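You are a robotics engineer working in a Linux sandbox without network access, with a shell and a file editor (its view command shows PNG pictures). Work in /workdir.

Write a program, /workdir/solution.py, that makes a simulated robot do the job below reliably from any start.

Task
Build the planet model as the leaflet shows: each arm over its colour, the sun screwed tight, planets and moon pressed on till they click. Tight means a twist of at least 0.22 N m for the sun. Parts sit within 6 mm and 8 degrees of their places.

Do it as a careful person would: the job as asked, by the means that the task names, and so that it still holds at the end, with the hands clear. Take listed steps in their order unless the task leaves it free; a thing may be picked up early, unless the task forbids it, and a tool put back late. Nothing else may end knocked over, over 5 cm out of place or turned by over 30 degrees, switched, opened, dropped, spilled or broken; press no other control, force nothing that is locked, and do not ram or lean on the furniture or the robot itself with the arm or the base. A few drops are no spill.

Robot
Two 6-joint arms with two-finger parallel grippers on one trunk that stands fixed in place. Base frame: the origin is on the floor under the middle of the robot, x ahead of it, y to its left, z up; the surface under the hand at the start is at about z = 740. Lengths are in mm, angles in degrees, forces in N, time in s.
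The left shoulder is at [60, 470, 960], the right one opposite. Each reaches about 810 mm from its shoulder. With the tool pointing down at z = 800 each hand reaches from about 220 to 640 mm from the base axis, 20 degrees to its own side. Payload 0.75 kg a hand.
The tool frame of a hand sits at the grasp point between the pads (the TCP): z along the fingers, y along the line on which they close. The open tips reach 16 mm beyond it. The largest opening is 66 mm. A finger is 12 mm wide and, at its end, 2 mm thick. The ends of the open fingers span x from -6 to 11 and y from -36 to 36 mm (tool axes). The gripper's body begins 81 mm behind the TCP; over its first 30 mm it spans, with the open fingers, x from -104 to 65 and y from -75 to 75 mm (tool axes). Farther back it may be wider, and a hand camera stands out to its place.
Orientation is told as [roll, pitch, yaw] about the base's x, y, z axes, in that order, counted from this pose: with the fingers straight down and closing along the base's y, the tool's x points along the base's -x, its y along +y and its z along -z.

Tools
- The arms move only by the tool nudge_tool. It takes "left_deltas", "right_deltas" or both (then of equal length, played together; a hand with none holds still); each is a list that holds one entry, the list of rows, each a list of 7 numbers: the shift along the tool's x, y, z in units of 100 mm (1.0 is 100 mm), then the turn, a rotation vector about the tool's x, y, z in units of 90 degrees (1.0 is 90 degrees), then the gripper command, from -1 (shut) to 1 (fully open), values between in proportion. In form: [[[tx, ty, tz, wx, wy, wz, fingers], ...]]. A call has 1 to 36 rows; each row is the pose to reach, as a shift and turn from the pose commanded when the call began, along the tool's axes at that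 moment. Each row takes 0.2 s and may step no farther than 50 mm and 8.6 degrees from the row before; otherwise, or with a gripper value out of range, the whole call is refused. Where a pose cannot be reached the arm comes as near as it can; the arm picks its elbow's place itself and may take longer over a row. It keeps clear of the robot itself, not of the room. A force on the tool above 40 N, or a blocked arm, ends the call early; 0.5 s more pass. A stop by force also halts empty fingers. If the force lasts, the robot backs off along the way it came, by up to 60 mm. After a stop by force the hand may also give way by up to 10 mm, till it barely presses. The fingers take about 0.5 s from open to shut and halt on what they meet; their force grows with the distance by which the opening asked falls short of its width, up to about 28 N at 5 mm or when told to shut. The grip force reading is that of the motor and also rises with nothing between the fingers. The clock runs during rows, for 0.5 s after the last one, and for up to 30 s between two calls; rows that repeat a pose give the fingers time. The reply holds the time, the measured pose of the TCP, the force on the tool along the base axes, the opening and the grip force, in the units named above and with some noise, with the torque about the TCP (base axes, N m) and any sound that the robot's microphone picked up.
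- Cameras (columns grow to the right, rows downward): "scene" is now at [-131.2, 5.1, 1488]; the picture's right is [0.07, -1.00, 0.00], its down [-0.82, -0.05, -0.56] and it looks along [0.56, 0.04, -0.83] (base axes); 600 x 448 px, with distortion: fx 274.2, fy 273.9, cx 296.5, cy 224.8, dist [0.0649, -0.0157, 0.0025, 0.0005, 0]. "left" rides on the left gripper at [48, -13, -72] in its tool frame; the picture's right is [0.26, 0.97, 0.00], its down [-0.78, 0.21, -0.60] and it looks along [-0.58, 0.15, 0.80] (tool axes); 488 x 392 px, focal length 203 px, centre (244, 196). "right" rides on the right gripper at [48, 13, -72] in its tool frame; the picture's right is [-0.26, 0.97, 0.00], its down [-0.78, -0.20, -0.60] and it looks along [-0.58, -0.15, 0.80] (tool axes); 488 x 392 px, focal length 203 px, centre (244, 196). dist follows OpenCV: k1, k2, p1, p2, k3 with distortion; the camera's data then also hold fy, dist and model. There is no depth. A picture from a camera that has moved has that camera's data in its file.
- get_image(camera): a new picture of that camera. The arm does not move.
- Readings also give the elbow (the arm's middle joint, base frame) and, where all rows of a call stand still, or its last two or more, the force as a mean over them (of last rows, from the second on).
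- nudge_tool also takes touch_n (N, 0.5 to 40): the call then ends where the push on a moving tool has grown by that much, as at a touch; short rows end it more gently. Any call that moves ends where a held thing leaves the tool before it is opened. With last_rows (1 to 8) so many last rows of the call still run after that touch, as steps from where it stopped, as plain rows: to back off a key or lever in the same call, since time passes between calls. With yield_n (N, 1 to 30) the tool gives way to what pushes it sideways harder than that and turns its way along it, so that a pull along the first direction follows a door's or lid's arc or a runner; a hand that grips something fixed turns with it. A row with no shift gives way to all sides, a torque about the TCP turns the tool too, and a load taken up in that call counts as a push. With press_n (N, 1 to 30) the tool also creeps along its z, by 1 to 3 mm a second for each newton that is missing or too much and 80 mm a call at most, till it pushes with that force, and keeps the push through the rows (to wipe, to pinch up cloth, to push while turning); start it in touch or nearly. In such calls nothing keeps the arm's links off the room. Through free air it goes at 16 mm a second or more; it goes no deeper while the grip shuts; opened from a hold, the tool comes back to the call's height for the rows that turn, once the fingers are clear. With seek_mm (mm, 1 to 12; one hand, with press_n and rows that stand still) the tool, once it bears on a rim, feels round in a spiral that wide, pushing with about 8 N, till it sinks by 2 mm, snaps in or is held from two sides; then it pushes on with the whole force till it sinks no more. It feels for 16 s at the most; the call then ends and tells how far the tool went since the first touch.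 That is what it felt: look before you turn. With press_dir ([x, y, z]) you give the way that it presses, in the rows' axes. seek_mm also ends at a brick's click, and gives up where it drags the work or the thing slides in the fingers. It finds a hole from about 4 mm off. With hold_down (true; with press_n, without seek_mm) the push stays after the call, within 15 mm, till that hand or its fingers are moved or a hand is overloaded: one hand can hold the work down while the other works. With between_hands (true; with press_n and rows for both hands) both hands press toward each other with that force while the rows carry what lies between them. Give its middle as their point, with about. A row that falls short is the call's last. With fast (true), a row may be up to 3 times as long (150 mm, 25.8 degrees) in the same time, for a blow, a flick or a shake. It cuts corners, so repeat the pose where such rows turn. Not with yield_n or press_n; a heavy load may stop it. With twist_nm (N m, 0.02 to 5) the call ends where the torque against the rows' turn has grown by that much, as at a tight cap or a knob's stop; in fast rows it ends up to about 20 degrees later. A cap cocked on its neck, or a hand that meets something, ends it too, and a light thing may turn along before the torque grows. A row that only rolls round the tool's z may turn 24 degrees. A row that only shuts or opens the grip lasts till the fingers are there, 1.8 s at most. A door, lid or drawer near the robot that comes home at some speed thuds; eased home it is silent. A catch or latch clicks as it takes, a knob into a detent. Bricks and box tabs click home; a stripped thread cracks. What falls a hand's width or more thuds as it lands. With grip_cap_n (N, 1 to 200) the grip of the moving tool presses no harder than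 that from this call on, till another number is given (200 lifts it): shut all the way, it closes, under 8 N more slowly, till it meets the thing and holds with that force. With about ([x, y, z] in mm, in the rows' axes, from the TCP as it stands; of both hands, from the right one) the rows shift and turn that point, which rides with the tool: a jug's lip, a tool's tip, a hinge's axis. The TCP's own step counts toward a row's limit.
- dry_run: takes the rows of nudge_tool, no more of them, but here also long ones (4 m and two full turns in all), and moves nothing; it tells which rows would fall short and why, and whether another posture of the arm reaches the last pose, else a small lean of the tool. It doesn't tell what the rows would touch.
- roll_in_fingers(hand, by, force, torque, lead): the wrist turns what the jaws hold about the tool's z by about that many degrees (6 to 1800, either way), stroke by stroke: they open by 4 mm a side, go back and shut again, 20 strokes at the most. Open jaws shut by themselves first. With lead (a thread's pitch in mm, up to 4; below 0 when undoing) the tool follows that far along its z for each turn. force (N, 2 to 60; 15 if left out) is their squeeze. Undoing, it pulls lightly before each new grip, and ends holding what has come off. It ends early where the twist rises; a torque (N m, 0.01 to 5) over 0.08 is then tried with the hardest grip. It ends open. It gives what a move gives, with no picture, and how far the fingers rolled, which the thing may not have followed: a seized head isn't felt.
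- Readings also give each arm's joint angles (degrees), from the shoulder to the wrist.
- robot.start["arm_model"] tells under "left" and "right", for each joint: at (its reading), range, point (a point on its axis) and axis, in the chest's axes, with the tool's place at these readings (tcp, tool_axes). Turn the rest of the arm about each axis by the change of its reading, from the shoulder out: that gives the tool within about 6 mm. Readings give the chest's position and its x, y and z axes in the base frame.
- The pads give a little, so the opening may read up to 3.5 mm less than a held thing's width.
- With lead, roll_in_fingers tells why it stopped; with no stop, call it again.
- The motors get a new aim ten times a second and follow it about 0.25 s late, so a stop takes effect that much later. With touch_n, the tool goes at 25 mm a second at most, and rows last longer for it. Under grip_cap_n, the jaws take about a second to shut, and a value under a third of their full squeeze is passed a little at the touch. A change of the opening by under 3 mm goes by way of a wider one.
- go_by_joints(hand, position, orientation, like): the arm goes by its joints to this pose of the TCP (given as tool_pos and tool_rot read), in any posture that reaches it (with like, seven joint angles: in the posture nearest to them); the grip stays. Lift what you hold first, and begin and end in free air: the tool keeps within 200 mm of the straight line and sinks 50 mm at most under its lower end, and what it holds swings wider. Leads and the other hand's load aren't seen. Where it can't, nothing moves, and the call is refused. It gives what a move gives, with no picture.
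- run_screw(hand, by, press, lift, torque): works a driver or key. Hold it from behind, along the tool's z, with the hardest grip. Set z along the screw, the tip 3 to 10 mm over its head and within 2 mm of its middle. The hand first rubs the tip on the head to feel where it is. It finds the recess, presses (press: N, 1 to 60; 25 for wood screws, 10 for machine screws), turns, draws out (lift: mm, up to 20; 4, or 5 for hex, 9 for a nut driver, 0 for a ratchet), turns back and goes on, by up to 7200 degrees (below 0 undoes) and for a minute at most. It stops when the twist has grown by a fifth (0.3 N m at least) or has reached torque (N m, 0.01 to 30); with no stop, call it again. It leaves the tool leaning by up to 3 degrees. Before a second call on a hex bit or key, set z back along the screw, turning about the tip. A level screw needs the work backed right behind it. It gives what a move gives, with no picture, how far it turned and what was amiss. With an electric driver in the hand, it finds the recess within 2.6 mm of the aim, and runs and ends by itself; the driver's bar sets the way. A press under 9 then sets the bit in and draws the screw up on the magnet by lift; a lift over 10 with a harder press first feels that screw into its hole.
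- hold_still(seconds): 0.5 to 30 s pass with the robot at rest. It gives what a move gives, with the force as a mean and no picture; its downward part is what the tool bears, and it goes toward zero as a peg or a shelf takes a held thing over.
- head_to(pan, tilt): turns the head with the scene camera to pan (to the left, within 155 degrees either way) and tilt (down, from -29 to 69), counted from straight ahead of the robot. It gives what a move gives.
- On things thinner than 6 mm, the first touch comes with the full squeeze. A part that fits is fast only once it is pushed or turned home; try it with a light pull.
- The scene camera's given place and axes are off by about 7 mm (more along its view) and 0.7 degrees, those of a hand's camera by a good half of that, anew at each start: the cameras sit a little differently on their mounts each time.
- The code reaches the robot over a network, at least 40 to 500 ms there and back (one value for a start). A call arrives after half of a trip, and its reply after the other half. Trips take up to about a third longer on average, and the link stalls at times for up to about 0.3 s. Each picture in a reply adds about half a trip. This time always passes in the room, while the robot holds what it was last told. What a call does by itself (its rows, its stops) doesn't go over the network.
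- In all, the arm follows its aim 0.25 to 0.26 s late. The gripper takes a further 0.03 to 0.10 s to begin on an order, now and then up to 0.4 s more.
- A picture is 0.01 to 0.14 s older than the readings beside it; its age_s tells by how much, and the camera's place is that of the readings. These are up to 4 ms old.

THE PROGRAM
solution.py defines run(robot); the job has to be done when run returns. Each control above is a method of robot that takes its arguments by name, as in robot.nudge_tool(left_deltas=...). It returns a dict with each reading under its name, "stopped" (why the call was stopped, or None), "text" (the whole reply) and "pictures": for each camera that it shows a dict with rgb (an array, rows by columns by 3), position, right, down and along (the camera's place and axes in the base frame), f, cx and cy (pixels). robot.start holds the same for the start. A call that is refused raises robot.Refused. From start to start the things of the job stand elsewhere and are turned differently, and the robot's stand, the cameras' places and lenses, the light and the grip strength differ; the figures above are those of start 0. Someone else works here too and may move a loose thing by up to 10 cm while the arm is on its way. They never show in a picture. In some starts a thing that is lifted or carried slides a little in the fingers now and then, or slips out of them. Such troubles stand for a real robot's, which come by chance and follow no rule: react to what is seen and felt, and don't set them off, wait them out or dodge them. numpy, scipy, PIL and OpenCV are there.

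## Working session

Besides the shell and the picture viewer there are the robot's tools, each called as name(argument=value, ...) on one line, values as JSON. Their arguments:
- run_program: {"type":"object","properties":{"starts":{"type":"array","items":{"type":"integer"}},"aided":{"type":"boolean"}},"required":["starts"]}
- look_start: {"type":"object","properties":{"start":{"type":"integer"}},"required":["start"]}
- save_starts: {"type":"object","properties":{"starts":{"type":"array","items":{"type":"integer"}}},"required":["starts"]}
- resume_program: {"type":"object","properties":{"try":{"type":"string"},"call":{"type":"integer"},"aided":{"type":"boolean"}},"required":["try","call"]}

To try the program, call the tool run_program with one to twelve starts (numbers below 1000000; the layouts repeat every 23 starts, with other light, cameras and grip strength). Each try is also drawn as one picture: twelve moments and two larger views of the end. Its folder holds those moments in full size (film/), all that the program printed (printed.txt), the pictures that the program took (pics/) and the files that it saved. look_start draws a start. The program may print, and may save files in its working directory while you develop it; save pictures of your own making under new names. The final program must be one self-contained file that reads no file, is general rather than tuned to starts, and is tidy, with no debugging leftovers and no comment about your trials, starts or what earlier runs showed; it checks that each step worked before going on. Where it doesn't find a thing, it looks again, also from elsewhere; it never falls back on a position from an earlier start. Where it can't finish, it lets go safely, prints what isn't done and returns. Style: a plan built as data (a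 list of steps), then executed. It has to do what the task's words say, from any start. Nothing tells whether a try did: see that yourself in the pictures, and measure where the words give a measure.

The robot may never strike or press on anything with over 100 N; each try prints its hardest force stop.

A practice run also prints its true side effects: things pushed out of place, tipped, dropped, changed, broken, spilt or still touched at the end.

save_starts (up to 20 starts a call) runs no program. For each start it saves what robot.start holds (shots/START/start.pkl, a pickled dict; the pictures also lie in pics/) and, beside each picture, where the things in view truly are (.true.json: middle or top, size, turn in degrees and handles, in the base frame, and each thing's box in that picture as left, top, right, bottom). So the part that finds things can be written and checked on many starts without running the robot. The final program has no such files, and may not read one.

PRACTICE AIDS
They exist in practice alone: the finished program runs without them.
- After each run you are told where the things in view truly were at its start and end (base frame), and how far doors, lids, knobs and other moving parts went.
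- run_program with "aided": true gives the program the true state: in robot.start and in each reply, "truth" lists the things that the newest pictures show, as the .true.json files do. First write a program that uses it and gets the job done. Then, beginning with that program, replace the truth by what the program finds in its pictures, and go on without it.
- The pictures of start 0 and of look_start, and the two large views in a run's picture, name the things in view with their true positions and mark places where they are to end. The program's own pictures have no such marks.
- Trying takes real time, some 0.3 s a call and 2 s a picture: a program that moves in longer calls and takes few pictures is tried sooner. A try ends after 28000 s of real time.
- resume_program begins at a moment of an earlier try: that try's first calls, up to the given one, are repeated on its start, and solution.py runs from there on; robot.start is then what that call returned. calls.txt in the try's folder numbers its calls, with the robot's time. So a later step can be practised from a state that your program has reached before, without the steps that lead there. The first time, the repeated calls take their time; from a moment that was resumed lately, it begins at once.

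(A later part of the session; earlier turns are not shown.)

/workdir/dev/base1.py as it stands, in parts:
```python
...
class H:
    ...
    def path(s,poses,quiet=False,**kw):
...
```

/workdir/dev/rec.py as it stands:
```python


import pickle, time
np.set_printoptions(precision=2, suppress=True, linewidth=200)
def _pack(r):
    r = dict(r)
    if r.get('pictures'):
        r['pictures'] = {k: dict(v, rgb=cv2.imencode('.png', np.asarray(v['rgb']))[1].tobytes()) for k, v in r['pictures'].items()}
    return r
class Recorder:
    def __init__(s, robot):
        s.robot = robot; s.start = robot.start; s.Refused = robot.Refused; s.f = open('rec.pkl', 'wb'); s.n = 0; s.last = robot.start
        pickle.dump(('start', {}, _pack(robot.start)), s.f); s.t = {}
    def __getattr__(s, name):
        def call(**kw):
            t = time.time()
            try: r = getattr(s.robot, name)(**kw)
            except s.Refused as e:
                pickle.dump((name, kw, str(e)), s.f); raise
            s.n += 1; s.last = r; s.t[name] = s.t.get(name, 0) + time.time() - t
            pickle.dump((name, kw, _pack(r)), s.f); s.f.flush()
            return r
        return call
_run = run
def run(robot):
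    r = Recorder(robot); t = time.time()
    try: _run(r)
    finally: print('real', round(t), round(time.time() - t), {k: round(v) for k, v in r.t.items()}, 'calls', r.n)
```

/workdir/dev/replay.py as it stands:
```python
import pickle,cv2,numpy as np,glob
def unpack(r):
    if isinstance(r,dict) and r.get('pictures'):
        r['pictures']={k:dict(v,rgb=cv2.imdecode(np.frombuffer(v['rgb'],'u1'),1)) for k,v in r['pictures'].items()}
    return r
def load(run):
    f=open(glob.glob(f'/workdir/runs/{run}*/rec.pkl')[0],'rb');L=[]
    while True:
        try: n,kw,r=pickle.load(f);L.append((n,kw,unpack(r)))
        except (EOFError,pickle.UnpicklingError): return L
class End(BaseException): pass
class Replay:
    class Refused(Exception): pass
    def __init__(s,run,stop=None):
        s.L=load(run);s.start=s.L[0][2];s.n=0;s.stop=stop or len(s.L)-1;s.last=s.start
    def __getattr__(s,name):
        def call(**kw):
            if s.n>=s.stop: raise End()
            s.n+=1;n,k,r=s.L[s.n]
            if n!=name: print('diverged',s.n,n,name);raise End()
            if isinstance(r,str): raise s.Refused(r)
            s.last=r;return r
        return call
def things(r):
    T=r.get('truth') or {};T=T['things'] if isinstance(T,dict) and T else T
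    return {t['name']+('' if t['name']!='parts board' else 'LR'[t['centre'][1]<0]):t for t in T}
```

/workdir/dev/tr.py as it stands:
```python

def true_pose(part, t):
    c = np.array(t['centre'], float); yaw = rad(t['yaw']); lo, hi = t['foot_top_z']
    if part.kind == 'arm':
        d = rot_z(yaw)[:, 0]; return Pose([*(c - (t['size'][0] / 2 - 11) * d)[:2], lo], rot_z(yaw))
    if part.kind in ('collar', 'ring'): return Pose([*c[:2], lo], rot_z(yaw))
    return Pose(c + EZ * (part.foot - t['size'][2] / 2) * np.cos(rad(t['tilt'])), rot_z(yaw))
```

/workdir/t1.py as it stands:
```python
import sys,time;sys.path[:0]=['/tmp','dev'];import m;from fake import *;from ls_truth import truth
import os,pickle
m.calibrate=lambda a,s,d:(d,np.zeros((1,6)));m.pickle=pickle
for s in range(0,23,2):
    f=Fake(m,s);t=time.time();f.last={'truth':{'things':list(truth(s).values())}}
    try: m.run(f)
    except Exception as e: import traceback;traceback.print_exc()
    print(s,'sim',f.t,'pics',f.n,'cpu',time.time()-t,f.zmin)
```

run_program(starts=[23,24,25,28,29,30,31,34,36,39,42,45], aided=true)

```text
start 23: the program crashed; ended at 12 s after 6 calls; force stops 0; side effects: none; picture: runs/013_start23/film.png
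truly, at the start (base frame, mm): star dial middle [527.0, 41.0, 802.0], turned -85.0 degrees; yellow arm middle [527.0, 367.0, 799.0], turned 1.0 degrees; orange arm middle [501.0, 266.0, 791.0], turned 97.0 degrees; red arm middle [615.0, 251.0, 791.0], turned 90.0 degrees; blue arm middle [320.0, 214.0, 780.0], turned -50.0 degrees; green arm middle [480.0, 407.0, 778.0], turned 1.0 degrees; grey arm middle [381.0, 97.0, 768.0], turned 92.0 degrees; planet ring middle [520.0, -250.0, 757.0], turned -90.0 degrees; brass collar middle [370.0, 452.0, 747.0], turned 51.0 degrees; yellow planet middle [381.0, -198.0, 761.0], turned -169.0 degrees; orange planet middle [379.0, -324.0, 764.0], turned -66.0 degrees; red planet middle [567.0, -171.0, 758.0], turned 145.0 degrees; blue planet middle [374.0, -119.0, 754.0], turned -28.0 degrees; white moon middle [569.0, -223.0, 756.0], turned 166.0 degrees; green planet middle [593.0, -346.0, 760.0], turned 19.0 degrees; grey planet middle [333.0, -90.0, 751.0], turned -16.0 degrees
truly, at the end (base frame, mm): star dial middle [527.0, 41.0, 802.0], turned -85.0 degrees; yellow arm middle [527.0, 367.0, 799.0], turned 1.0 degrees; orange arm middle [501.0, 266.0, 791.0], turned 97.0 degrees; red arm middle [615.0, 251.0, 791.0], turned 90.0 degrees; blue arm middle [320.0, 214.0, 780.0], turned -50.0 degrees; green arm middle [480.0, 407.0, 778.0], turned 1.0 degrees; grey arm middle [381.0, 97.0, 768.0], turned 92.0 degrees; planet ring middle [520.0, -250.0, 757.0], turned -90.0 degrees; yellow planet middle [381.0, -198.0, 761.0], turned -169.0 degrees; orange planet middle [379.0, -324.0, 764.0], turned -66.0 degrees; red planet middle [567.0, -171.0, 758.0], turned 145.0 degrees; blue planet middle [374.0, -119.0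, 754.0], turned -28.0 degrees; white moon middle [569.0, -223.0, 756.0], turned 166.0 degrees; green planet middle [593.0, -346.0, 760.0], turned 19.0 degrees; sun middle [628.0, -411.0, 773.0], turned 4.0 degrees; parts board middle [536.0, 308.0, 746.0], turned -89.0 degrees
real 1797904041 11 {'nudge_tool': 7, 'head_to': 1, 'get_image': 2} calls 6
Traceback (most recent call last):
  File "solution.py", line 788, in run
    try: _run(r)
         ~~~~^^^
  File "solution.py", line 714, in run
    travel(a, room, q); v = tv(a)
                            ~~^^^
  File "solution.py", line 706, in tv
    v = a.view(); T.update({t['name']: t for t in robot.last['truth']['things']}); return v
                                                  ~~~~~~~~~~~~~~~~~~~^^^^^^^^^^
TypeError: list indices must be integers or slices, not str

start 24: the program crashed; ended at 13 s after 6 calls; force stops 0; side effects: none; picture: runs/013_start24/film.png
truly, at the start (base frame, mm): star dial middle [575.0, -20.0, 802.0], turned -90.0 degrees; yellow arm middle [563.0, 320.0, 799.0], turned 0.0 degrees; orange arm middle [420.0, 330.0, 785.0], turned 68.0 degrees; red arm middle [394.0, 124.0, 785.0], turned -10.0 degrees; blue arm middle [346.0, -96.0, 780.0], turned -16.0 degrees; green arm middle [774.0, 267.0, 772.0], turned -89.0 degrees; grey arm middle [547.0, 264.0, 774.0], turned 143.0 degrees; planet ring middle [570.0, -300.0, 757.0], turned -90.0 degrees; brass collar middle [348.0, 212.0, 747.0], turned 151.0 degrees; yellow planet middle [532.0, -223.0, 767.0], turned 154.0 degrees; orange planet middle [716.0, -146.0, 764.0], turned -17.0 degrees; red planet middle [505.0, -154.0, 752.0], turned -54.0 degrees; blue planet middle [664.0, -154.0, 754.0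], turned 101.0 degrees; white moon middle [660.0, -336.0, 756.0], turned -129.0 degrees; green planet middle [463.0, -185.0, 760.0], turned -3.0 degrees; grey planet middle [388.0, -469.0, 751.0], turned -84.0 degrees
truly, at the end (base frame, mm): star dial middle [575.0, -20.0, 802.0], turned -90.0 degrees; yellow arm middle [563.0, 320.0, 799.0], turned 0.0 degrees; orange arm middle [420.0, 330.0, 785.0], turned 68.0 degrees; red arm middle [394.0, 124.0, 785.0], turned -10.0 degrees; blue arm middle [346.0, -96.0, 780.0], turned -16.0 degrees; green arm middle [774.0, 267.0, 772.0], turned -89.0 degrees; grey arm middle [547.0, 264.0, 774.0], turned 143.0 degrees; planet ring middle [570.0, -300.0, 757.0], turned -90.0 degrees; brass collar middle [348.0, 212.0, 747.0], turned 151.0 degrees; yellow planet middle [532.0, -223.0, 767.0], turned 154.0 degrees; orange planet middle [716.0, -146.0, 764.0], turned -17.0 degrees; red planet middle [505.0, -154.0, 752.0], turned -54.0 degrees; blue planet middle [664.0, -154.0, 754.0], turned 101.0 degrees; green planet middle [463.0, -185.0, 760.0], turned -3.0 degrees; grey planet middle [388.0, -469.0, 751.0], turned -84.0 degrees; sun middle [630.0, -458.0, 773.0], turned -94.0 degrees
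real 1797904065 13 {'nudge_tool': 7, 'head_to': 2, 'get_image': 3} calls 6
Traceback (most recent call last):
  File "solution.py", line 788, in run
    try: _run(r)
         ~~~~^^^
  File "solution.py", line 714, in run
    travel(a, room, q); v = tv(a)
                            ~~^^^
  File "solution.py", line 706, in tv
    v = a.view(); T.update({t['name']: t for t in robot.last['truth']['things']}); return v
                                                  ~~~~~~~~~~~~~~~~~~~^^^^^^^^^^
TypeError: list indices must be integers or slices, not str

start 25: the program crashed; ended at 12 s after 6 calls; force stops 0; side effects: none; picture: runs/013_start25/film.png
truly, at the start (base frame, mm): star dial middle [567.0, 46.0, 802.0], turned -88.0 degrees; yellow arm middle [513.0, 370.0, 799.0], turned 0.0 degrees; orange arm middle [314.0, -14.0, 785.0], turned -68.0 degrees; red arm middle [501.0, 233.0, 791.0], turned -36.0 degrees; blue arm middle [352.0, 307.0, 780.0], turned -130.0 degrees; green arm middle [466.0, 410.0, 778.0], turned 0.0 degrees; grey arm middle [611.0, 290.0, 774.0], turned -121.0 degrees; planet ring middle [517.0, -266.0, 757.0], turned -91.0 degrees; brass collar middle [416.0, 474.0, 747.0], turned 147.0 degrees; yellow planet middle [320.0, -222.0, 761.0], turned 102.0 degrees; orange planet middle [403.0, -340.0, 770.0], turned 99.0 degrees; red planet middle [609.0, -100.0, 752.0], turned -154.0 degrees; blue planet middle [617.0, -224.0, 760.0], turned 2.0 degrees; white moon middle [444.0, -96.0, 750.0], turned -16.0 degrees; green planet middle [436.0, -58.0, 754.0], turned 89.0 degrees; grey planet middle [517.0, -83.0, 751.0], turned 109.0 degrees
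truly, at the end (base frame, mm): star dial middle [567.0, 46.0, 802.0], turned -88.0 degrees; yellow arm middle [513.0, 370.0, 799.0], turned 0.0 degrees; orange arm middle [314.0, -14.0, 785.0], turned -68.0 degrees; red arm middle [501.0, 233.0, 791.0], turned -36.0 degrees; blue arm middle [352.0, 307.0, 780.0], turned -130.0 degrees; green arm middle [466.0, 410.0, 778.0], turned 0.0 degrees; grey arm middle [611.0, 290.0, 774.0], turned -121.0 degrees; planet ring middle [517.0, -266.0, 757.0], turned -91.0 degrees; brass collar middle [416.0, 474.0, 747.0], turned 147.0 degrees; yellow planet middle [320.0, -222.0, 761.0], turned 102.0 degrees; orange planet middle [403.0, -340.0, 770.0], turned 99.0 degrees; red planet middle [609.0, -100.0, 752.0], turned -154.0 degrees; blue planet middle [617.0, -224.0, 760.0], turned 2.0 degrees; white moon middle [444.0, -96.0, 750.0], turned -16.0 degrees; green planet middle [436.0, -58.0, 754.0], turned 89.0 degrees; sun middle [442.0, -221.0, 779.0], turned -101.0 degrees
real 1797904015 12 {'nudge_tool': 6, 'head_to': 2, 'get_image': 3} calls 6
Traceback (most recent call last):
  File "solution.py", line 788, in run
    try: _run(r)
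         ~~~~^^^
  File "solution.py", line 714, in run
    travel(a, room, q); v = tv(a)
                            ~~^^^
  File "solution.py", line 706, in tv
    v = a.view(); T.update({t['name']: t for t in robot.last['truth']['things']}); return v
                                                  ~~~~~~~~~~~~~~~~~~~^^^^^^^^^^
TypeError: list indices must be integers or slices, not str

start 28: the program crashed; ended at 15 s after 6 calls; force stops 0; side effects: none; picture: runs/013_start28/film.png
truly, at the start (base frame, mm): star dial middle [526.0, 17.0, 802.0], turned -87.0 degrees; yellow arm middle [513.0, 370.0, 799.0], turned 0.0 degrees; orange arm middle [498.0, 250.0, 791.0], turned 0.0 degrees; red arm middle [392.0, 452.0, 785.0], turned -178.0 degrees; blue arm middle [488.0, 210.0, 786.0], turned 0.0 degrees; green arm middle [275.0, 289.0, 772.0], turned 90.0 degrees; grey arm middle [346.0, 297.0, 768.0], turned 66.0 degrees; planet ring middle [528.0, -243.0, 757.0], turned -88.0 degrees; brass collar middle [473.0, 307.0, 753.0], turned -167.0 degrees; yellow planet middle [633.0, -306.0, 767.0], turned 156.0 degrees; orange planet middle [479.0, -439.0, 764.0], turned -129.0 degrees; red planet middle [381.0, -3.0, 752.0], turned -94.0 degrees; blue planet middle [504.0, -331.0, 760.0], turned -94.0 degrees; white moon middle [641.0, -190.0, 756.0], turned -150.0 degrees; green planet middle [394.0, -80.0, 754.0], turned -1.0 degrees; grey planet middle [392.0, -300.0, 747.0], turned 65.0 degrees
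truly, at the end (base frame, mm): star dial middle [526.0, 17.0, 802.0], turned -87.0 degrees; yellow arm middle [513.0, 370.0, 799.0], turned 0.0 degrees; orange arm middle [498.0, 250.0, 791.0], turned 0.0 degrees; red arm middle [392.0, 452.0, 785.0], turned -178.0 degrees; blue arm middle [488.0, 210.0, 786.0], turned 0.0 degrees; green arm middle [275.0, 289.0, 772.0], turned 90.0 degrees; planet ring middle [528.0, -243.0, 757.0], turned -88.0 degrees; brass collar middle [473.0, 307.0, 753.0], turned -167.0 degrees; yellow planet middle [633.0, -306.0, 767.0], turned 156.0 degrees; orange planet middle [479.0, -439.0, 764.0], turned -129.0 degrees; red planet middle [381.0, -3.0, 752.0], turned -94.0 degrees; blue planet middle [504.0, -331.0, 760.0], turned -94.0 degrees; green planet middle [394.0, -80.0, 754.0], turned -1.0 degrees; grey planet middle [392.0, -300.0, 747.0], turned 65.0 degrees; sun middle [603.0, -241.0, 779.0], turned -88.0 degrees; yellow face cloth middle [291.0, -670.0, 755.0]
real 1797904042 13 {'nudge_tool': 7, 'head_to': 2, 'get_image': 3} calls 6
Traceback (most recent call last):
  File "solution.py", line 788, in run
    try: _run(r)
         ~~~~^^^
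  File "solution.py", line 714, in run
    travel(a, room, q); v = tv(a)
                            ~~^^^
  File "solution.py", line 706, in tv
    v = a.view(); T.update({t['name']: t for t in robot.last['truth']['things']}); return v
                                                  ~~~~~~~~~~~~~~~~~~~^^^^^^^^^^
TypeError: list indices must be integers or slices, not str

start 29: the program crashed; ended at 12 s after 6 calls; force stops 0; side effects: none; picture: runs/013_start29/film.png
truly, at the start (base frame, mm): star dial middle [525.0, 30.0, 802.0], turned -90.0 degrees; yellow arm middle [516.0, 372.0, 799.0], turned 0.0 degrees; orange arm middle [518.0, 229.0, 791.0], turned 18.0 degrees; red arm middle [489.0, 332.0, 791.0], turned 0.0 degrees; blue arm middle [390.0, 147.0, 780.0], turned -85.0 degrees; green arm middle [469.0, 412.0, 778.0], turned 0.0 degrees; grey arm middle [250.0, 260.0, 768.0], turned 67.0 degrees; planet ring middle [520.0, -250.0, 757.0], turned -90.0 degrees; brass collar middle [705.0, 361.0, 747.0], turned 123.0 degrees; yellow planet middle [433.0, -403.0, 761.0], turned 23.0 degrees; orange planet middle [377.0, -123.0, 759.0], turned -128.0 degrees; red planet middle [330.0, -282.0, 752.0], turned -168.0 degrees; blue planet middle [346.0, -81.0, 754.0], turned -159.0 degrees; white moon middle [476.0, -186.0, 756.0], turned 98.0 degrees; green planet middle [460.0, -227.0, 760.0], turned -115.0 degrees; grey planet middle [594.0, -199.0, 757.0], turned 100.0 degrees
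truly, at the end (base frame, mm): star dial middle [525.0, 30.0, 802.0], turned -90.0 degrees; yellow arm middle [516.0, 372.0, 799.0], turned 0.0 degrees; orange arm middle [518.0, 229.0, 791.0], turned 18.0 degrees; red arm middle [489.0, 332.0, 791.0], turned 0.0 degrees; blue arm middle [390.0, 147.0, 780.0], turned -85.0 degrees; green arm middle [469.0, 412.0, 778.0], turned 0.0 degrees; grey arm middle [250.0, 260.0, 768.0], turned 67.0 degrees; planet ring middle [520.0, -250.0, 757.0], turned -90.0 degrees; yellow planet middle [433.0, -403.0, 761.0], turned 23.0 degrees; orange planet middle [377.0, -123.0, 759.0], turned -128.0 degrees; red planet middle [330.0, -282.0, 752.0], turned -168.0 degrees; blue planet middle [346.0, -81.0, 754.0], turned -159.0 degrees; white moon middle [476.0, -186.0, 756.0], turned 98.0 degrees; green planet middle [460.0, -227.0, 760.0], turned -115.0 degrees; sun middle [516.0, -400.0, 773.0], turned -91.0 degrees; yellow face cloth middle [291.0, -670.0, 755.0]
real 1797904066 12 {'nudge_tool': 8, 'head_to': 1, 'get_image': 3} calls 6
Traceback (most recent call last):
  File "solution.py", line 788, in run
    try: _run(r)
         ~~~~^^^
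  File "solution.py", line 714, in run
    travel(a, room, q); v = tv(a)
                            ~~^^^
  File "solution.py", line 706, in tv
    v = a.view(); T.update({t['name']: t for t in robot.last['truth']['things']}); return v
                                                  ~~~~~~~~~~~~~~~~~~~^^^^^^^^^^
TypeError: list indices must be integers or slices, not str

start 30: the program crashed; ended at 15 s after 6 calls; force stops 0; side effects: none; picture: runs/013_start30/film.png
truly, at the start (base frame, mm): star dial middle [525.0, -70.0, 802.0], turned -90.0 degrees; yellow arm middle [513.0, 270.0, 799.0], turned 0.0 degrees; orange arm middle [498.0, 150.0, 791.0], turned 0.0 degrees; red arm middle [388.0, 385.0, 785.0], turned -121.0 degrees; blue arm middle [381.0, 78.0, 780.0], turned -20.0 degrees; green arm middle [231.0, 141.0, 772.0], turned -132.0 degrees; grey arm middle [458.0, 190.0, 774.0], turned 0.0 degrees; planet ring middle [520.0, -350.0, 757.0], turned -90.0 degrees; brass collar middle [583.0, 98.0, 753.0], turned -38.0 degrees; yellow planet middle [639.0, -203.0, 761.0], turned 180.0 degrees; orange planet middle [372.0, -53.0, 764.0], turned 76.0 degrees; red planet middle [485.0, -268.0, 758.0], turned -15.0 degrees; blue planet middle [327.0, -199.0, 754.0], turned -128.0 degrees; white moon middle [335.0, -469.0, 750.0], turned 76.0 degrees; green planet middle [459.0, -369.0, 760.0], turned -113.0 degrees; grey planet middle [622.0, -353.0, 757.0], turned 29.0 degrees
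truly, at the end (base frame, mm): star dial middle [525.0, -70.0, 802.0], turned -90.0 degrees; yellow arm middle [513.0, 270.0, 799.0], turned 0.0 degrees; orange arm middle [498.0, 150.0, 791.0], turned 0.0 degrees; blue arm middle [381.0, 78.0, 780.0], turned -20.0 degrees; green arm middle [231.0, 141.0, 772.0], turned -132.0 degrees; grey arm middle [458.0, 190.0, 774.0], turned 0.0 degrees; planet ring middle [520.0, -350.0, 757.0], turned -90.0 degrees; brass collar middle [583.0, 98.0, 753.0], turned -38.0 degrees; yellow planet middle [639.0, -203.0, 761.0], turned 180.0 degrees; orange planet middle [372.0, -53.0, 764.0], turned 76.0 degrees; red planet middle [485.0, -268.0, 758.0], turned -15.0 degrees; blue planet middle [327.0, -199.0, 754.0], turned -128.0 degrees; white moon middle [335.0, -469.0, 750.0], turned 76.0 degrees; green planet middle [459.0, -369.0, 760.0], turned -113.0 degrees; sun middle [379.0, -392.0, 773.0], turned 47.0 degrees; parts board middle [520.0, 210.0, 746.0], turned -90.0 degrees
real 1797904066 14 {'nudge_tool': 9, 'head_to': 2, 'get_image': 3} calls 6
Traceback (most recent call last):
  File "solution.py", line 788, in run
    try: _run(r)
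         ~~~~^^^
  File "solution.py", line 714, in run
    travel(a, room, q); v = tv(a)
                            ~~^^^
  File "solution.py", line 706, in tv
    v = a.view(); T.update({t['name']: t for t in robot.last['truth']['things']}); return v
                                                  ~~~~~~~~~~~~~~~~~~~^^^^^^^^^^
TypeError: list indices must be integers or slices, not str

start 31: the program crashed; ended at 13 s after 6 calls; force stops 0; side effects: none; picture: runs/013_start31/film.png
truly, at the start (base frame, mm): star dial middle [547.0, -69.0, 802.0], turned -78.0 degrees; yellow arm middle [513.0, 270.0, 799.0], turned 0.0 degrees; orange arm middle [498.0, 150.0, 791.0], turned 0.0 degrees; red arm middle [486.0, 230.0, 791.0], turned 0.0 degrees; blue arm middle [359.0, 54.0, 780.0], turned 71.0 degrees; green arm middle [429.0, 382.0, 772.0], turned 165.0 degrees; grey arm middle [323.0, -74.0, 768.0], turned -133.0 degrees; planet ring middle [520.0, -350.0, 757.0], turned -90.0 degrees; brass collar middle [687.0, 149.0, 747.0], turned -113.0 degrees; yellow planet middle [382.0, -359.0, 761.0], turned -27.0 degrees; orange planet middle [513.0, -446.0, 770.0], turned 116.0 degrees; red planet middle [614.0, -276.0, 758.0], turned 172.0 degrees; blue planet middle [691.0, -187.0, 754.0], turned 93.0 degrees; white moon middle [654.0, -296.0, 750.0], turned 156.0 degrees; green planet middle [311.0, -237.0, 754.0], turned -128.0 degrees; grey planet middle [371.0, -180.0, 751.0], turned 129.0 degrees
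truly, at the end (base frame, mm): star dial middle [547.0, -69.0, 802.0], turned -78.0 degrees; yellow arm middle [513.0, 270.0, 799.0], turned 0.0 degrees; orange arm middle [498.0, 150.0, 791.0], turned 0.0 degrees; red arm middle [486.0, 230.0, 791.0], turned 0.0 degrees; blue arm middle [359.0, 54.0, 780.0], turned 71.0 degrees; grey arm middle [323.0, -74.0, 768.0], turned -133.0 degrees; planet ring middle [520.0, -350.0, 757.0], turned -90.0 degrees; brass collar middle [687.0, 149.0, 747.0], turned -113.0 degrees; yellow planet middle [382.0, -359.0, 761.0], turned -27.0 degrees; orange planet middle [513.0, -446.0, 770.0], turned 116.0 degrees; blue planet middle [691.0, -187.0, 754.0], turned 93.0 degrees; green planet middle [311.0, -237.0, 754.0], turned -128.0 degrees; sun middle [601.0, -410.0, 779.0], turned 37.0 degrees; parts board middle [520.0, 210.0, 746.0], turned -90.0 degrees; yellow face cloth middle [291.0, -770.0, 755.0]; red sock middle [517.0, -680.0, 744.0]
real 1797904016 12 {'nudge_tool': 7, 'head_to': 2, 'get_image': 3} calls 6
Traceback (most recent call last):
  File "solution.py", line 788, in run
    try: _run(r)
         ~~~~^^^
  File "solution.py", line 714, in run
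    travel(a, room, q); v = tv(a)
                            ~~^^^
  File "solution.py", line 706, in tv
    v = a.view(); T.update({t['name']: t for t in robot.last['truth']['things']}); return v
                                                  ~~~~~~~~~~~~~~~~~~~^^^^^^^^^^
TypeError: list indices must be integers or slices, not str

start 34: the program crashed; ended at 11 s after 6 calls; force stops 0; side effects: none; picture: runs/013_start34/film.png
truly, at the start (base frame, mm): star dial middle [543.0, 40.0, 802.0], turned -84.0 degrees; yellow arm middle [513.0, 370.0, 799.0], turned 0.0 degrees; orange arm middle [349.0, -20.0, 785.0], turned -92.0 degrees; red arm middle [486.0, 330.0, 791.0], turned 0.0 degrees; blue arm middle [353.0, 229.0, 780.0], turned 112.0 degrees; green arm middle [359.0, 377.0, 772.0], turned 143.0 degrees; grey arm middle [515.0, 219.0, 774.0], turned 135.0 degrees; planet ring middle [520.0, -250.0, 757.0], turned -90.0 degrees; brass collar middle [686.0, 335.0, 747.0], turned -178.0 degrees; yellow planet middle [589.0, -405.0, 755.0], turned 46.0 degrees; orange planet middle [406.0, -430.0, 764.0], turned 164.0 degrees; red planet middle [465.0, -96.0, 752.0], turned 15.0 degrees; blue planet middle [438.0, -291.0, 760.0], turned -53.0 degrees; white moon middle [676.0, -104.0, 750.0], turned 27.0 degrees; green planet middle [293.0, -195.0, 754.0], turned -131.0 degrees; grey planet middle [520.0, -163.0, 757.0], turned 87.0 degrees
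truly, at the end (base frame, mm): star dial middle [543.0, 40.0, 802.0], turned -84.0 degrees; yellow arm middle [513.0, 370.0, 799.0], turned 0.0 degrees; orange arm middle [349.0, -20.0, 785.0], turned -92.0 degrees; red arm middle [486.0, 330.0, 791.0], turned 0.0 degrees; blue arm middle [353.0, 229.0, 780.0], turned 112.0 degrees; green arm middle [359.0, 377.0, 772.0], turned 143.0 degrees; grey arm middle [515.0, 219.0, 774.0], turned 135.0 degrees; planet ring middle [520.0, -250.0, 757.0], turned -90.0 degrees; brass collar middle [686.0, 335.0, 747.0], turned -178.0 degrees; yellow planet middle [589.0, -405.0, 755.0], turned 46.0 degrees; orange planet middle [406.0, -430.0, 764.0], turned 164.0 degrees; red planet middle [465.0, -96.0, 752.0], turned 15.0 degrees; blue planet middle [438.0, -291.0, 760.0], turned -53.0 degrees; white moon middle [676.0, -104.0, 750.0], turned 27.0 degrees; green planet middle [293.0, -195.0, 754.0], turned -131.0 degrees; grey planet middle [520.0, -163.0, 757.0], turned 87.0 degrees
real 1797904039 10 {'nudge_tool': 6, 'head_to': 1, 'get_image': 2} calls 6
Traceback (most recent call last):
  File "solution.py", line 788, in run
    try: _run(r)
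         ~~~~^^^
  File "solution.py", line 714, in run
    travel(a, room, q); v = tv(a)
                            ~~^^^
  File "solution.py", line 706, in tv
    v = a.view(); T.update({t['name']: t for t in robot.last['truth']['things']}); return v
                                                  ~~~~~~~~~~~~~~~~~~~^^^^^^^^^^
TypeError: list indices must be integers or slices, not str

start 36: the program crashed; ended at 14 s after 6 calls; force stops 0; side effects: none; picture: runs/013_start36/film.png
truly, at the start (base frame, mm): star dial middle [529.0, -6.0, 802.0], turned -90.0 degrees; yellow arm middle [513.0, 370.0, 799.0], turned 0.0 degrees; orange arm middle [498.0, 250.0, 791.0], turned 0.0 degrees; red arm middle [486.0, 330.0, 791.0], turned 0.0 degrees; blue arm middle [353.0, 309.0, 780.0], turned -81.0 degrees; green arm middle [466.0, 410.0, 778.0], turned 0.0 degrees; grey arm middle [339.0, 45.0, 768.0], turned 163.0 degrees; planet ring middle [520.0, -250.0, 757.0], turned -90.0 degrees; brass collar middle [622.0, 267.0, 753.0], turned 168.0 degrees; yellow planet middle [560.0, -389.0, 761.0], turned -4.0 degrees; orange planet middle [308.0, -185.0, 764.0], turned -37.0 degrees; red planet middle [476.0, -161.0, 758.0], turned 20.0 degrees; blue planet middle [515.0, -311.0, 760.0], turned -16.0 degrees; white moon middle [337.0, -258.0, 750.0], turned 22.0 degrees; green planet middle [644.0, -448.0, 749.0], turned -35.0 degrees; grey planet middle [566.0, -159.0, 757.0], turned -10.0 degrees
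truly, at the end (base frame, mm): star dial middle [529.0, -6.0, 802.0], turned -90.0 degrees; yellow arm middle [513.0, 370.0, 799.0], turned 0.0 degrees; orange arm middle [498.0, 250.0, 791.0], turned 0.0 degrees; red arm middle [486.0, 330.0, 791.0], turned 0.0 degrees; blue arm middle [353.0, 309.0, 780.0], turned -81.0 degrees; green arm middle [466.0, 410.0, 778.0], turned 0.0 degrees; grey arm middle [339.0, 45.0, 768.0], turned 163.0 degrees; planet ring middle [520.0, -250.0, 757.0], turned -90.0 degrees; yellow planet middle [560.0, -389.0, 761.0], turned -4.0 degrees; orange planet middle [308.0, -185.0, 764.0], turned -37.0 degrees; red planet middle [476.0, -161.0, 758.0], turned 20.0 degrees; blue planet middle [515.0, -311.0, 760.0], turned -16.0 degrees; white moon middle [337.0, -258.0, 750.0], turned 22.0 degrees; green planet middle [644.0, -448.0, 749.0], turned -35.0 degrees; grey planet middle [566.0, -159.0, 757.0], turned -10.0 degrees; sun middle [595.0, -275.0, 779.0], turned -17.0 degrees
real 1797904042 13 {'nudge_tool': 7, 'head_to': 1, 'get_image': 4} calls 6
Traceback (most recent call last):
  File "solution.py", line 788, in run
    try: _run(r)
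         ~~~~^^^
  File "solution.py", line 714, in run
    travel(a, room, q); v = tv(a)
                            ~~^^^
  File "solution.py", line 706, in tv
    v = a.view(); T.update({t['name']: t for t in robot.last['truth']['things']}); return v
                                                  ~~~~~~~~~~~~~~~~~~~^^^^^^^^^^
TypeError: list indices must be integers or slices, not str

start 39: the program crashed; ended at 13 s after 6 calls; force stops 0; side effects: none; picture: runs/013_start39/film.png
truly, at the start (base frame, mm): star dial middle [562.0, 83.0, 802.0], turned 6.0 degrees; yellow arm middle [527.0, 417.0, 799.0], turned 1.0 degrees; orange arm middle [514.0, 297.0, 791.0], turned 1.0 degrees; red arm middle [500.0, 377.0, 791.0], turned 1.0 degrees; blue arm middle [333.0, 171.0, 780.0], turned 112.0 degrees; green arm middle [349.0, 304.0, 772.0], turned -163.0 degrees; grey arm middle [357.0, 456.0, 768.0], turned 50.0 degrees; planet ring middle [527.0, -196.0, 757.0], turned -93.0 degrees; brass collar middle [415.0, 535.0, 747.0], turned -156.0 degrees; yellow planet middle [370.0, -153.0, 761.0], turned 108.0 degrees; orange planet middle [455.0, -255.0, 770.0], turned 152.0 degrees; red planet middle [407.0, 15.0, 752.0], turned -68.0 degrees; blue planet middle [663.0, -276.0, 750.0], turned 70.0 degrees; white moon middle [458.0, -405.0, 750.0], turned 125.0 degrees; green planet middle [629.0, -70.0, 754.0], turned -118.0 degrees; grey planet middle [520.0, -354.0, 751.0], turned 167.0 degrees
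truly, at the end (base frame, mm): star dial middle [562.0, 83.0, 802.0], turned 6.0 degrees; yellow arm middle [527.0, 417.0, 799.0], turned 1.0 degrees; orange arm middle [514.0, 297.0, 791.0], turned 1.0 degrees; red arm middle [500.0, 377.0, 791.0], turned 1.0 degrees; blue arm middle [333.0, 171.0, 780.0], turned 112.0 degrees; green arm middle [349.0, 304.0, 772.0], turned -163.0 degrees; grey arm middle [357.0, 456.0, 768.0], turned 50.0 degrees; planet ring middle [527.0, -196.0, 757.0], turned -93.0 degrees; brass collar middle [415.0, 535.0, 747.0], turned -156.0 degrees; yellow planet middle [370.0, -153.0, 761.0], turned 108.0 degrees; orange planet middle [455.0, -255.0, 770.0], turned 152.0 degrees; red planet middle [407.0, 15.0, 752.0], turned -68.0 degrees; blue planet middle [663.0, -276.0, 750.0], turned 70.0 degrees; white moon middle [458.0, -405.0, 750.0], turned 125.0 degrees; green planet middle [629.0, -70.0, 754.0], turned -118.0 degrees; grey planet middle [520.0, -354.0, 751.0], turned 167.0 degrees
real 1797904015 13 {'nudge_tool': 8, 'head_to': 2, 'get_image': 3} calls 6
Traceback (most recent call last):
  File "solution.py", line 788, in run
    try: _run(r)
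         ~~~~^^^
  File "solution.py", line 714, in run
    travel(a, room, q); v = tv(a)
                            ~~^^^
  File "solution.py", line 706, in tv
    v = a.view(); T.update({t['name']: t for t in robot.last['truth']['things']}); return v
                                                  ~~~~~~~~~~~~~~~~~~~^^^^^^^^^^
TypeError: list indices must be integers or slices, not str

start 42: the program crashed; ended at 13 s after 7 calls; force stops 0; side effects: none; picture: runs/013_start42/film.png
truly, at the start (base frame, mm): star dial middle [522.0, 33.0, 802.0], turned -91.0 degrees; yellow arm middle [513.0, 370.0, 799.0], turned 0.0 degrees; orange arm middle [330.0, 278.0, 785.0], turned 77.0 degrees; red arm middle [486.0, 330.0, 791.0], turned 0.0 degrees; blue arm middle [488.0, 210.0, 786.0], turned 0.0 degrees; green arm middle [390.0, 442.0, 772.0], turned -130.0 degrees; grey arm middle [298.0, 98.0, 768.0], turned -4.0 degrees; planet ring middle [520.0, -250.0, 757.0], turned -90.0 degrees; brass collar middle [662.0, 84.0, 747.0], turned -21.0 degrees; yellow planet middle [458.0, -401.0, 761.0], turned -95.0 degrees; orange planet middle [522.0, -136.0, 770.0], turned 116.0 degrees; red planet middle [586.0, -316.0, 758.0], turned -137.0 degrees; blue planet middle [335.0, -294.0, 754.0], turned -12.0 degrees; green planet middle [575.0, -118.0, 754.0], turned 155.0 degrees; grey planet middle [625.0, -418.0, 751.0], turned -28.0 degrees; sun middle [347.0, -162.0, 773.0], turned -94.0 degrees
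truly, at the end (base frame, mm): star dial middle [522.0, 33.0, 802.0], turned -91.0 degrees; yellow arm middle [513.0, 370.0, 799.0], turned 0.0 degrees; orange arm middle [330.0, 278.0, 785.0], turned 77.0 degrees; red arm middle [486.0, 330.0, 791.0], turned 0.0 degrees; blue arm middle [488.0, 210.0, 786.0], turned 0.0 degrees; green arm middle [390.0, 442.0, 772.0], turned -130.0 degrees; grey arm middle [298.0, 98.0, 768.0], turned -4.0 degrees; planet ring middle [520.0, -250.0, 757.0], turned -90.0 degrees; brass collar middle [662.0, 84.0, 747.0], turned -21.0 degrees; yellow planet middle [458.0, -401.0, 761.0], turned -95.0 degrees; orange planet middle [522.0, -136.0, 770.0], turned 116.0 degrees; red planet middle [586.0, -316.0, 758.0], turned -137.0 degrees; blue planet middle [335.0, -294.0, 754.0], turned -12.0 degrees; white moon middle [508.0, -444.0, 750.0], turned 164.0 degrees; green planet middle [575.0, -118.0, 754.0], turned 155.0 degrees; grey planet middle [625.0, -418.0, 751.0], turned -28.0 degrees
real 1797904064 12 {'nudge_tool': 8, 'head_to': 1, 'get_image': 2} calls 7
Traceback (most recent call last):
  File "solution.py", line 788, in run
    try: _run(r)
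         ~~~~^^^
  File "solution.py", line 714, in run
    travel(a, room, q); v = tv(a)
                            ~~^^^
  File "solution.py", line 706, in tv
    v = a.view(); T.update({t['name']: t for t in robot.last['truth']['things']}); return v
                                                  ~~~~~~~~~~~~~~~~~~~^^^^^^^^^^
TypeError: list indices must be integers or slices, not str

start 45: the program crashed; ended at 13 s after 6 calls; force stops 0; side effects: none; picture: runs/013_start45/film.png
truly, at the start (base frame, mm): star dial middle [549.0, -59.0, 802.0], turned -175.0 degrees; yellow arm middle [513.0, 270.0, 799.0], turned 0.0 degrees; orange arm middle [339.0, 34.0, 785.0], turned -66.0 degrees; red arm middle [486.0, 230.0, 791.0], turned 0.0 degrees; blue arm middle [488.0, 110.0, 786.0], turned 0.0 degrees; green arm middle [403.0, 395.0, 772.0], turned 158.0 degrees; grey arm middle [606.0, 119.0, 774.0], turned -116.0 degrees; planet ring middle [520.0, -350.0, 757.0], turned -90.0 degrees; brass collar middle [323.0, 207.0, 747.0], turned 64.0 degrees; yellow planet middle [587.0, -238.0, 767.0], turned -179.0 degrees; orange planet middle [423.0, -205.0, 764.0], turned -6.0 degrees; red planet middle [327.0, -99.0, 752.0], turned -35.0 degrees; blue planet middle [663.0, -219.0, 754.0], turned 47.0 degrees; white moon middle [464.0, -516.0, 750.0], turned -144.0 degrees; green planet middle [351.0, -329.0, 754.0], turned -107.0 degrees; grey planet middle [568.0, -295.0, 757.0], turned 150.0 degrees
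truly, at the end (base frame, mm): star dial middle [549.0, -59.0, 802.0], turned -175.0 degrees; yellow arm middle [513.0, 270.0, 799.0], turned 0.0 degrees; orange arm middle [339.0, 34.0, 785.0], turned -66.0 degrees; red arm middle [486.0, 230.0, 791.0], turned 0.0 degrees; blue arm middle [488.0, 110.0, 786.0], turned 0.0 degrees; green arm middle [403.0, 395.0, 772.0], turned 158.0 degrees; grey arm middle [606.0, 119.0, 774.0], turned -116.0 degrees; planet ring middle [520.0, -350.0, 757.0], turned -90.0 degrees; brass collar middle [323.0, 207.0, 747.0], turned 64.0 degrees; yellow planet middle [587.0, -238.0, 767.0], turned -179.0 degrees; orange planet middle [423.0, -205.0, 764.0], turned -6.0 degrees; red planet middle [327.0, -99.0, 752.0], turned -35.0 degrees; blue planet middle [663.0, -219.0, 754.0], turned 47.0 degrees; white moon middle [464.0, -516.0, 750.0], turned -144.0 degrees; green planet middle [351.0, -329.0, 754.0], turned -107.0 degrees; sun middle [419.0, -315.0, 779.0], turned -156.0 degrees
real 1797904015 14 {'nudge_tool': 8, 'head_to': 2, 'get_image': 3} calls 6
Traceback (most recent call last):
  File "solution.py", line 788, in run
    try: _run(r)
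         ~~~~^^^
  File "solution.py", line 714, in run
    travel(a, room, q); v = tv(a)
                            ~~^^^
  File "solution.py", line 706, in tv
    v = a.view(); T.update({t['name']: t for t in robot.last['truth']['things']}); return v
                                                  ~~~~~~~~~~~~~~~~~~~^^^^^^^^^^
TypeError: list indices must be integers or slices, not str
```

```bash
cd /workdir; cat > t6.py <<'E'
import pickle,glob,numpy as np,collections
np.set_printoptions(precision=2,suppress=True,linewidth=220)
R=collections.defaultdict(list);Q=collections.defaultdict(list)
for f in glob.glob('runs/013*/peck*.pkl'):
    for name,lean,E,J in pickle.load(open(f,'rb')): R[lean,name].append(E@J.T);Q[lean,name].append(np.degrees(E))
for k in sorted(R):
    e=np.array(R[k]);d=np.hypot(e[...,0],e[...,1]);print(k,len(e),'rms xy by round',np.sqrt((d**2).mean(0)),'P<.6',(d[:,2:]<.6).mean().round(2),'z',e[:,2:,2].std().round(2),'joint',np.array(Q[k])[:,2:].std((0,1)),'first',np.array(Q[k])[:,0].std(0))
E
python t6.py
```

```text
(no output)
```

```bash
cd /workdir; sed -i "s/robot.last\['truth'\]\['things'\]/robot.last['truth']/" dev/t_survey2.py; sed -i "s/f.last={'truth':{'things':list(truth(s).values())}}/f.last={'truth':list(truth(s).values())}/" t1.py; sed -i 's/013/014/' t6.py; cat src/[1-5]*.py dev/tr.py dev/t_survey2.py > /tmp/m.py; cat /tmp/m.py dev/rec.py > solution.py; rm -rf runs/013*; python - <<'E'
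import sys;sys.path.insert(0,'/workdir/dev')
from replay import *
L=load('012_start3');print([ (len(r['truth']),r['truth'][0].keys()) for n,k,r in L if n=='get_image'][:3]);print(L[5][0],L[5][2].keys(), L[3][2]['text'][-300:])
E
```

```text
[(16, dict_keys(['name', 'centre', 'size', 'yaw', 'tilt', 'foot_top_z'])), (16, dict_keys(['name', 'centre', 'size', 'yaw', 'tilt', 'foot_top_z'])), (16, dict_keys(['name', 'centre', 'size', 'yaw', 'tilt', 'foot_top_z']))]
nudge_tool dict_keys(['stopped', 'text', 'clock', 'left_tool_pos', 'left_tool_rot', 'left_ft_force', 'left_mean force', 'left_torque', 'left_gripper_width', 'left_grasp_force', 'left_joint angles', 'left_elbow', 'right_tool_pos', 'right_tool_rot', 'right_ft_force', 'right_mean force', 'right_torque', 'right_gripper_width', 'right_grasp_force', 'right_joint angles', 'right_elbow', "left joints allow a turn about the tool's z of", 'chest position', 'chest axes', 'head pan, tilt', 'truth', 'pictures']) que: [0.01, 0.08, 0.03]
right_gripper_width: 65.8
right_grasp_force: 0.1
right_joint angles: [-10.8, -25.7, 0.0, 115.2, 1.5, 84.6, -0.9]
right_elbow: [-18.0, -458.9, 1253.7]
chest position: [0.1, -0.2, 960.0]
chest axes: [[1.0, 0.0, 0.0], [0.0, 1.0, 0.0], [0.0, 0.0, 1.0]]
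head pan, tilt: [0.0, 48.0]
```

run_program(starts=[24,29,34,42], aided=true)

```text
start 24: the program ran to its end; ended at 518 s after 263 calls; force stops 0; side effects: none; picture: runs/014_start24/film.png
truly, at the start (base frame, mm): star dial middle [575.0, -20.0, 802.0], turned -90.0 degrees; yellow arm middle [563.0, 320.0, 799.0], turned 0.0 degrees; orange arm middle [420.0, 330.0, 785.0], turned 68.0 degrees; red arm middle [394.0, 124.0, 785.0], turned -10.0 degrees; blue arm middle [346.0, -96.0, 780.0], turned -16.0 degrees; green arm middle [774.0, 267.0, 772.0], turned -89.0 degrees; grey arm middle [547.0, 264.0, 774.0], turned 143.0 degrees; planet ring middle [570.0, -300.0, 757.0], turned -90.0 degrees; brass collar middle [348.0, 212.0, 747.0], turned 151.0 degrees; yellow planet middle [532.0, -223.0, 767.0], turned 154.0 degrees; orange planet middle [716.0, -146.0, 764.0], turned -17.0 degrees; red planet middle [505.0, -154.0, 752.0], turned -54.0 degrees; blue planet middle [664.0, -154.0, 754.0], turned 101.0 degrees; white moon middle [660.0, -336.0, 756.0], turned -129.0 degrees; green planet middle [463.0, -185.0, 760.0], turned -3.0 degrees; grey planet middle [388.0, -469.0, 751.0], turned -84.0 degrees
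truly, at the end (base frame, mm): star dial middle [575.0, -20.0, 802.0], turned -90.0 degrees; yellow arm middle [563.0, 320.0, 799.0], turned 0.0 degrees; orange arm middle [420.0, 330.0, 785.0], turned 68.0 degrees; red arm middle [394.0, 124.0, 785.0], turned -10.0 degrees; blue arm middle [346.0, -96.0, 780.0], turned -16.0 degrees; green arm middle [774.0, 267.0, 772.0], turned -89.0 degrees; grey arm middle [547.0, 264.0, 774.0], turned 143.0 degrees; planet ring middle [570.0, -300.0, 757.0], turned -90.0 degrees; brass collar middle [348.0, 212.0, 747.0], turned 151.0 degrees; yellow planet middle [532.0, -223.0, 767.0], turned 154.0 degrees; orange planet middle [716.0, -146.0, 764.0], turned -17.0 degrees; red planet middle [505.0, -154.0, 752.0], turned -54.0 degrees; blue planet middle [664.0, -154.0, 754.0], turned 101.0 degrees; white moon middle [660.0, -336.0, 756.0], turned -129.0 degrees; green planet middle [463.0, -185.0, 760.0], turned -3.0 degrees; grey planet middle [388.0, -469.0, 751.0], turned -84.0 degrees
17 [582.09 -21.59 760.49] -89.8614205163424 [0.63 0.67 0.96 0.55 0.52 0.37]
real 1797904134 560 {'nudge_tool': 487, 'head_to': 2, 'get_image': 67} calls 263

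start 29: the program ran to its end; ended at 554 s after 266 calls; force stops 0; side effects: none; picture: runs/014_start29/film.png
truly, at the start (base frame, mm): star dial middle [525.0, 30.0, 802.0], turned -90.0 degrees; yellow arm middle [516.0, 372.0, 799.0], turned 0.0 degrees; orange arm middle [518.0, 229.0, 791.0], turned 18.0 degrees; red arm middle [489.0, 332.0, 791.0], turned 0.0 degrees; blue arm middle [390.0, 147.0, 780.0], turned -85.0 degrees; green arm middle [469.0, 412.0, 778.0], turned 0.0 degrees; grey arm middle [250.0, 260.0, 768.0], turned 67.0 degrees; planet ring middle [520.0, -250.0, 757.0], turned -90.0 degrees; brass collar middle [705.0, 361.0, 747.0], turned 123.0 degrees; yellow planet middle [433.0, -403.0, 761.0], turned 23.0 degrees; orange planet middle [377.0, -123.0, 759.0], turned -128.0 degrees; red planet middle [330.0, -282.0, 752.0], turned -168.0 degrees; blue planet middle [346.0, -81.0, 754.0], turned -159.0 degrees; white moon middle [476.0, -186.0, 756.0], turned 98.0 degrees; green planet middle [460.0, -227.0, 760.0], turned -115.0 degrees; grey planet middle [594.0, -199.0, 757.0], turned 100.0 degrees
truly, at the end (base frame, mm): star dial middle [525.0, 30.0, 802.0], turned -90.0 degrees; yellow arm middle [516.0, 372.0, 799.0], turned 0.0 degrees; orange arm middle [518.0, 229.0, 791.0], turned 18.0 degrees; red arm middle [489.0, 332.0, 791.0], turned 0.0 degrees; blue arm middle [390.0, 147.0, 780.0], turned -85.0 degrees; green arm middle [469.0, 412.0, 778.0], turned 0.0 degrees; grey arm middle [250.0, 260.0, 768.0], turned 67.0 degrees; planet ring middle [520.0, -250.0, 757.0], turned -90.0 degrees; brass collar middle [705.0, 361.0, 747.0], turned 123.0 degrees; yellow planet middle [433.0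, -403.0, 761.0], turned 23.0 degrees; orange planet middle [377.0, -123.0, 759.0], turned -128.0 degrees; red planet middle [330.0, -282.0, 752.0], turned -168.0 degrees; blue planet middle [346.0, -81.0, 754.0], turned -159.0 degrees; white moon middle [476.0, -186.0, 756.0], turned 98.0 degrees; green planet middle [460.0, -227.0, 760.0], turned -115.0 degrees; grey planet middle [594.0, -199.0, 757.0], turned 100.0 degrees
17 [526.33  31.05 760.5 ] -89.8472690165897 [0.35 0.53 0.55 0.63 0.68 0.2 ]
real 1797904136 605 {'nudge_tool': 524, 'head_to': 2, 'get_image': 75} calls 266

start 34: the program ran to its end; ended at 517 s after 263 calls; force stops 0; side effects: none; picture: runs/014_start34/film.png
truly, at the start (base frame, mm): star dial middle [543.0, 40.0, 802.0], turned -84.0 degrees; yellow arm middle [513.0, 370.0, 799.0], turned 0.0 degrees; orange arm middle [349.0, -20.0, 785.0], turned -92.0 degrees; red arm middle [486.0, 330.0, 791.0], turned 0.0 degrees; blue arm middle [353.0, 229.0, 780.0], turned 112.0 degrees; green arm middle [359.0, 377.0, 772.0], turned 143.0 degrees; grey arm middle [515.0, 219.0, 774.0], turned 135.0 degrees; planet ring middle [520.0, -250.0, 757.0], turned -90.0 degrees; brass collar middle [686.0, 335.0, 747.0], turned -178.0 degrees; yellow planet middle [589.0, -405.0, 755.0], turned 46.0 degrees; orange planet middle [406.0, -430.0, 764.0], turned 164.0 degrees; red planet middle [465.0, -96.0, 752.0], turned 15.0 degrees; blue planet middle [438.0, -291.0, 760.0], turned -53.0 degrees; white moon middle [676.0, -104.0, 750.0], turned 27.0 degrees; green planet middle [293.0, -195.0, 754.0], turned -131.0 degrees; grey planet middle [520.0, -163.0, 757.0], turned 87.0 degrees
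truly, at the end (base frame, mm): star dial middle [543.0, 40.0, 802.0], turned -84.0 degrees; yellow arm middle [513.0, 370.0, 799.0], turned 0.0 degrees; orange arm middle [349.0, -20.0, 785.0], turned -92.0 degrees; red arm middle [486.0, 330.0, 791.0], turned 0.0 degrees; blue arm middle [353.0, 229.0, 780.0], turned 112.0 degrees; green arm middle [359.0, 377.0, 772.0], turned 143.0 degrees; grey arm middle [515.0, 219.0, 774.0], turned 135.0 degrees; planet ring middle [520.0, -250.0, 757.0], turned -90.0 degrees; brass collar middle [686.0, 335.0, 747.0], turned -178.0 degrees; yellow planet middle [589.0, -405.0, 755.0], turned 46.0 degrees; orange planet middle [406.0, -430.0, 764.0], turned 164.0 degrees; red planet middle [465.0, -96.0, 752.0], turned 15.0 degrees; blue planet middle [438.0, -291.0, 760.0], turned -53.0 degrees; green planet middle [293.0, -195.0, 754.0], turned -131.0 degrees; grey planet middle [520.0, -163.0, 757.0], turned 87.0 degrees; sun middle [252.0, -267.0, 773.0], turned 91.0 degrees
17 [541.75  38.88 760.5 ] -83.69115390401012 [0.5  0.65 0.67 0.7  0.65 0.37]
real 1797904134 565 {'nudge_tool': 492, 'head_to': 2, 'get_image': 67} calls 263

start 42: the program ran to its end; ended at 546 s after 270 calls; force stops 0; side effects: none; picture: runs/014_start42/film.png
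truly, at the start (base frame, mm): star dial middle [522.0, 33.0, 802.0], turned -91.0 degrees; yellow arm middle [513.0, 370.0, 799.0], turned 0.0 degrees; orange arm middle [330.0, 278.0, 785.0], turned 77.0 degrees; red arm middle [486.0, 330.0, 791.0], turned 0.0 degrees; blue arm middle [488.0, 210.0, 786.0], turned 0.0 degrees; green arm middle [390.0, 442.0, 772.0], turned -130.0 degrees; grey arm middle [298.0, 98.0, 768.0], turned -4.0 degrees; planet ring middle [520.0, -250.0, 757.0], turned -90.0 degrees; brass collar middle [662.0, 84.0, 747.0], turned -21.0 degrees; yellow planet middle [458.0, -401.0, 761.0], turned -95.0 degrees; orange planet middle [522.0, -136.0, 770.0], turned 116.0 degrees; red planet middle [586.0, -316.0, 758.0], turned -137.0 degrees; blue planet middle [335.0, -294.0, 754.0], turned -12.0 degrees; green planet middle [575.0, -118.0, 754.0], turned 155.0 degrees; grey planet middle [625.0, -418.0, 751.0], turned -28.0 degrees; sun middle [347.0, -162.0, 773.0], turned -94.0 degrees
truly, at the end (base frame, mm): star dial middle [522.0, 33.0, 802.0], turned -91.0 degrees; yellow arm middle [513.0, 370.0, 799.0], turned 0.0 degrees; orange arm middle [330.0, 278.0, 785.0], turned 77.0 degrees; red arm middle [486.0, 330.0, 791.0], turned 0.0 degrees; blue arm middle [488.0, 210.0, 786.0], turned 0.0 degrees; green arm middle [390.0, 442.0, 772.0], turned -130.0 degrees; grey arm middle [298.0, 98.0, 768.0], turned -4.0 degrees; planet ring middle [520.0, -250.0, 757.0], turned -90.0 degrees; brass collar middle [662.0, 84.0, 747.0], turned -21.0 degrees; yellow planet middle [458.0, -401.0, 761.0], turned -95.0 degrees; orange planet middle [522.0, -136.0, 770.0], turned 116.0 degrees; blue planet middle [335.0, -294.0, 754.0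], turned -12.0 degrees; white moon middle [508.0, -444.0, 750.0], turned 164.0 degrees; green planet middle [575.0, -118.0, 754.0], turned 155.0 degrees; sun middle [347.0, -162.0, 773.0], turned -94.0 degrees; yellow face cloth middle [291.0, -670.0, 755.0]
18 [520.24  29.39 760.5 ] -91.59573198183121 [0.73 0.56 0.46 0.35 0.52 0.22]
real 1797904134 602 {'nudge_tool': 525, 'head_to': 2, 'get_image': 70} calls 270
```

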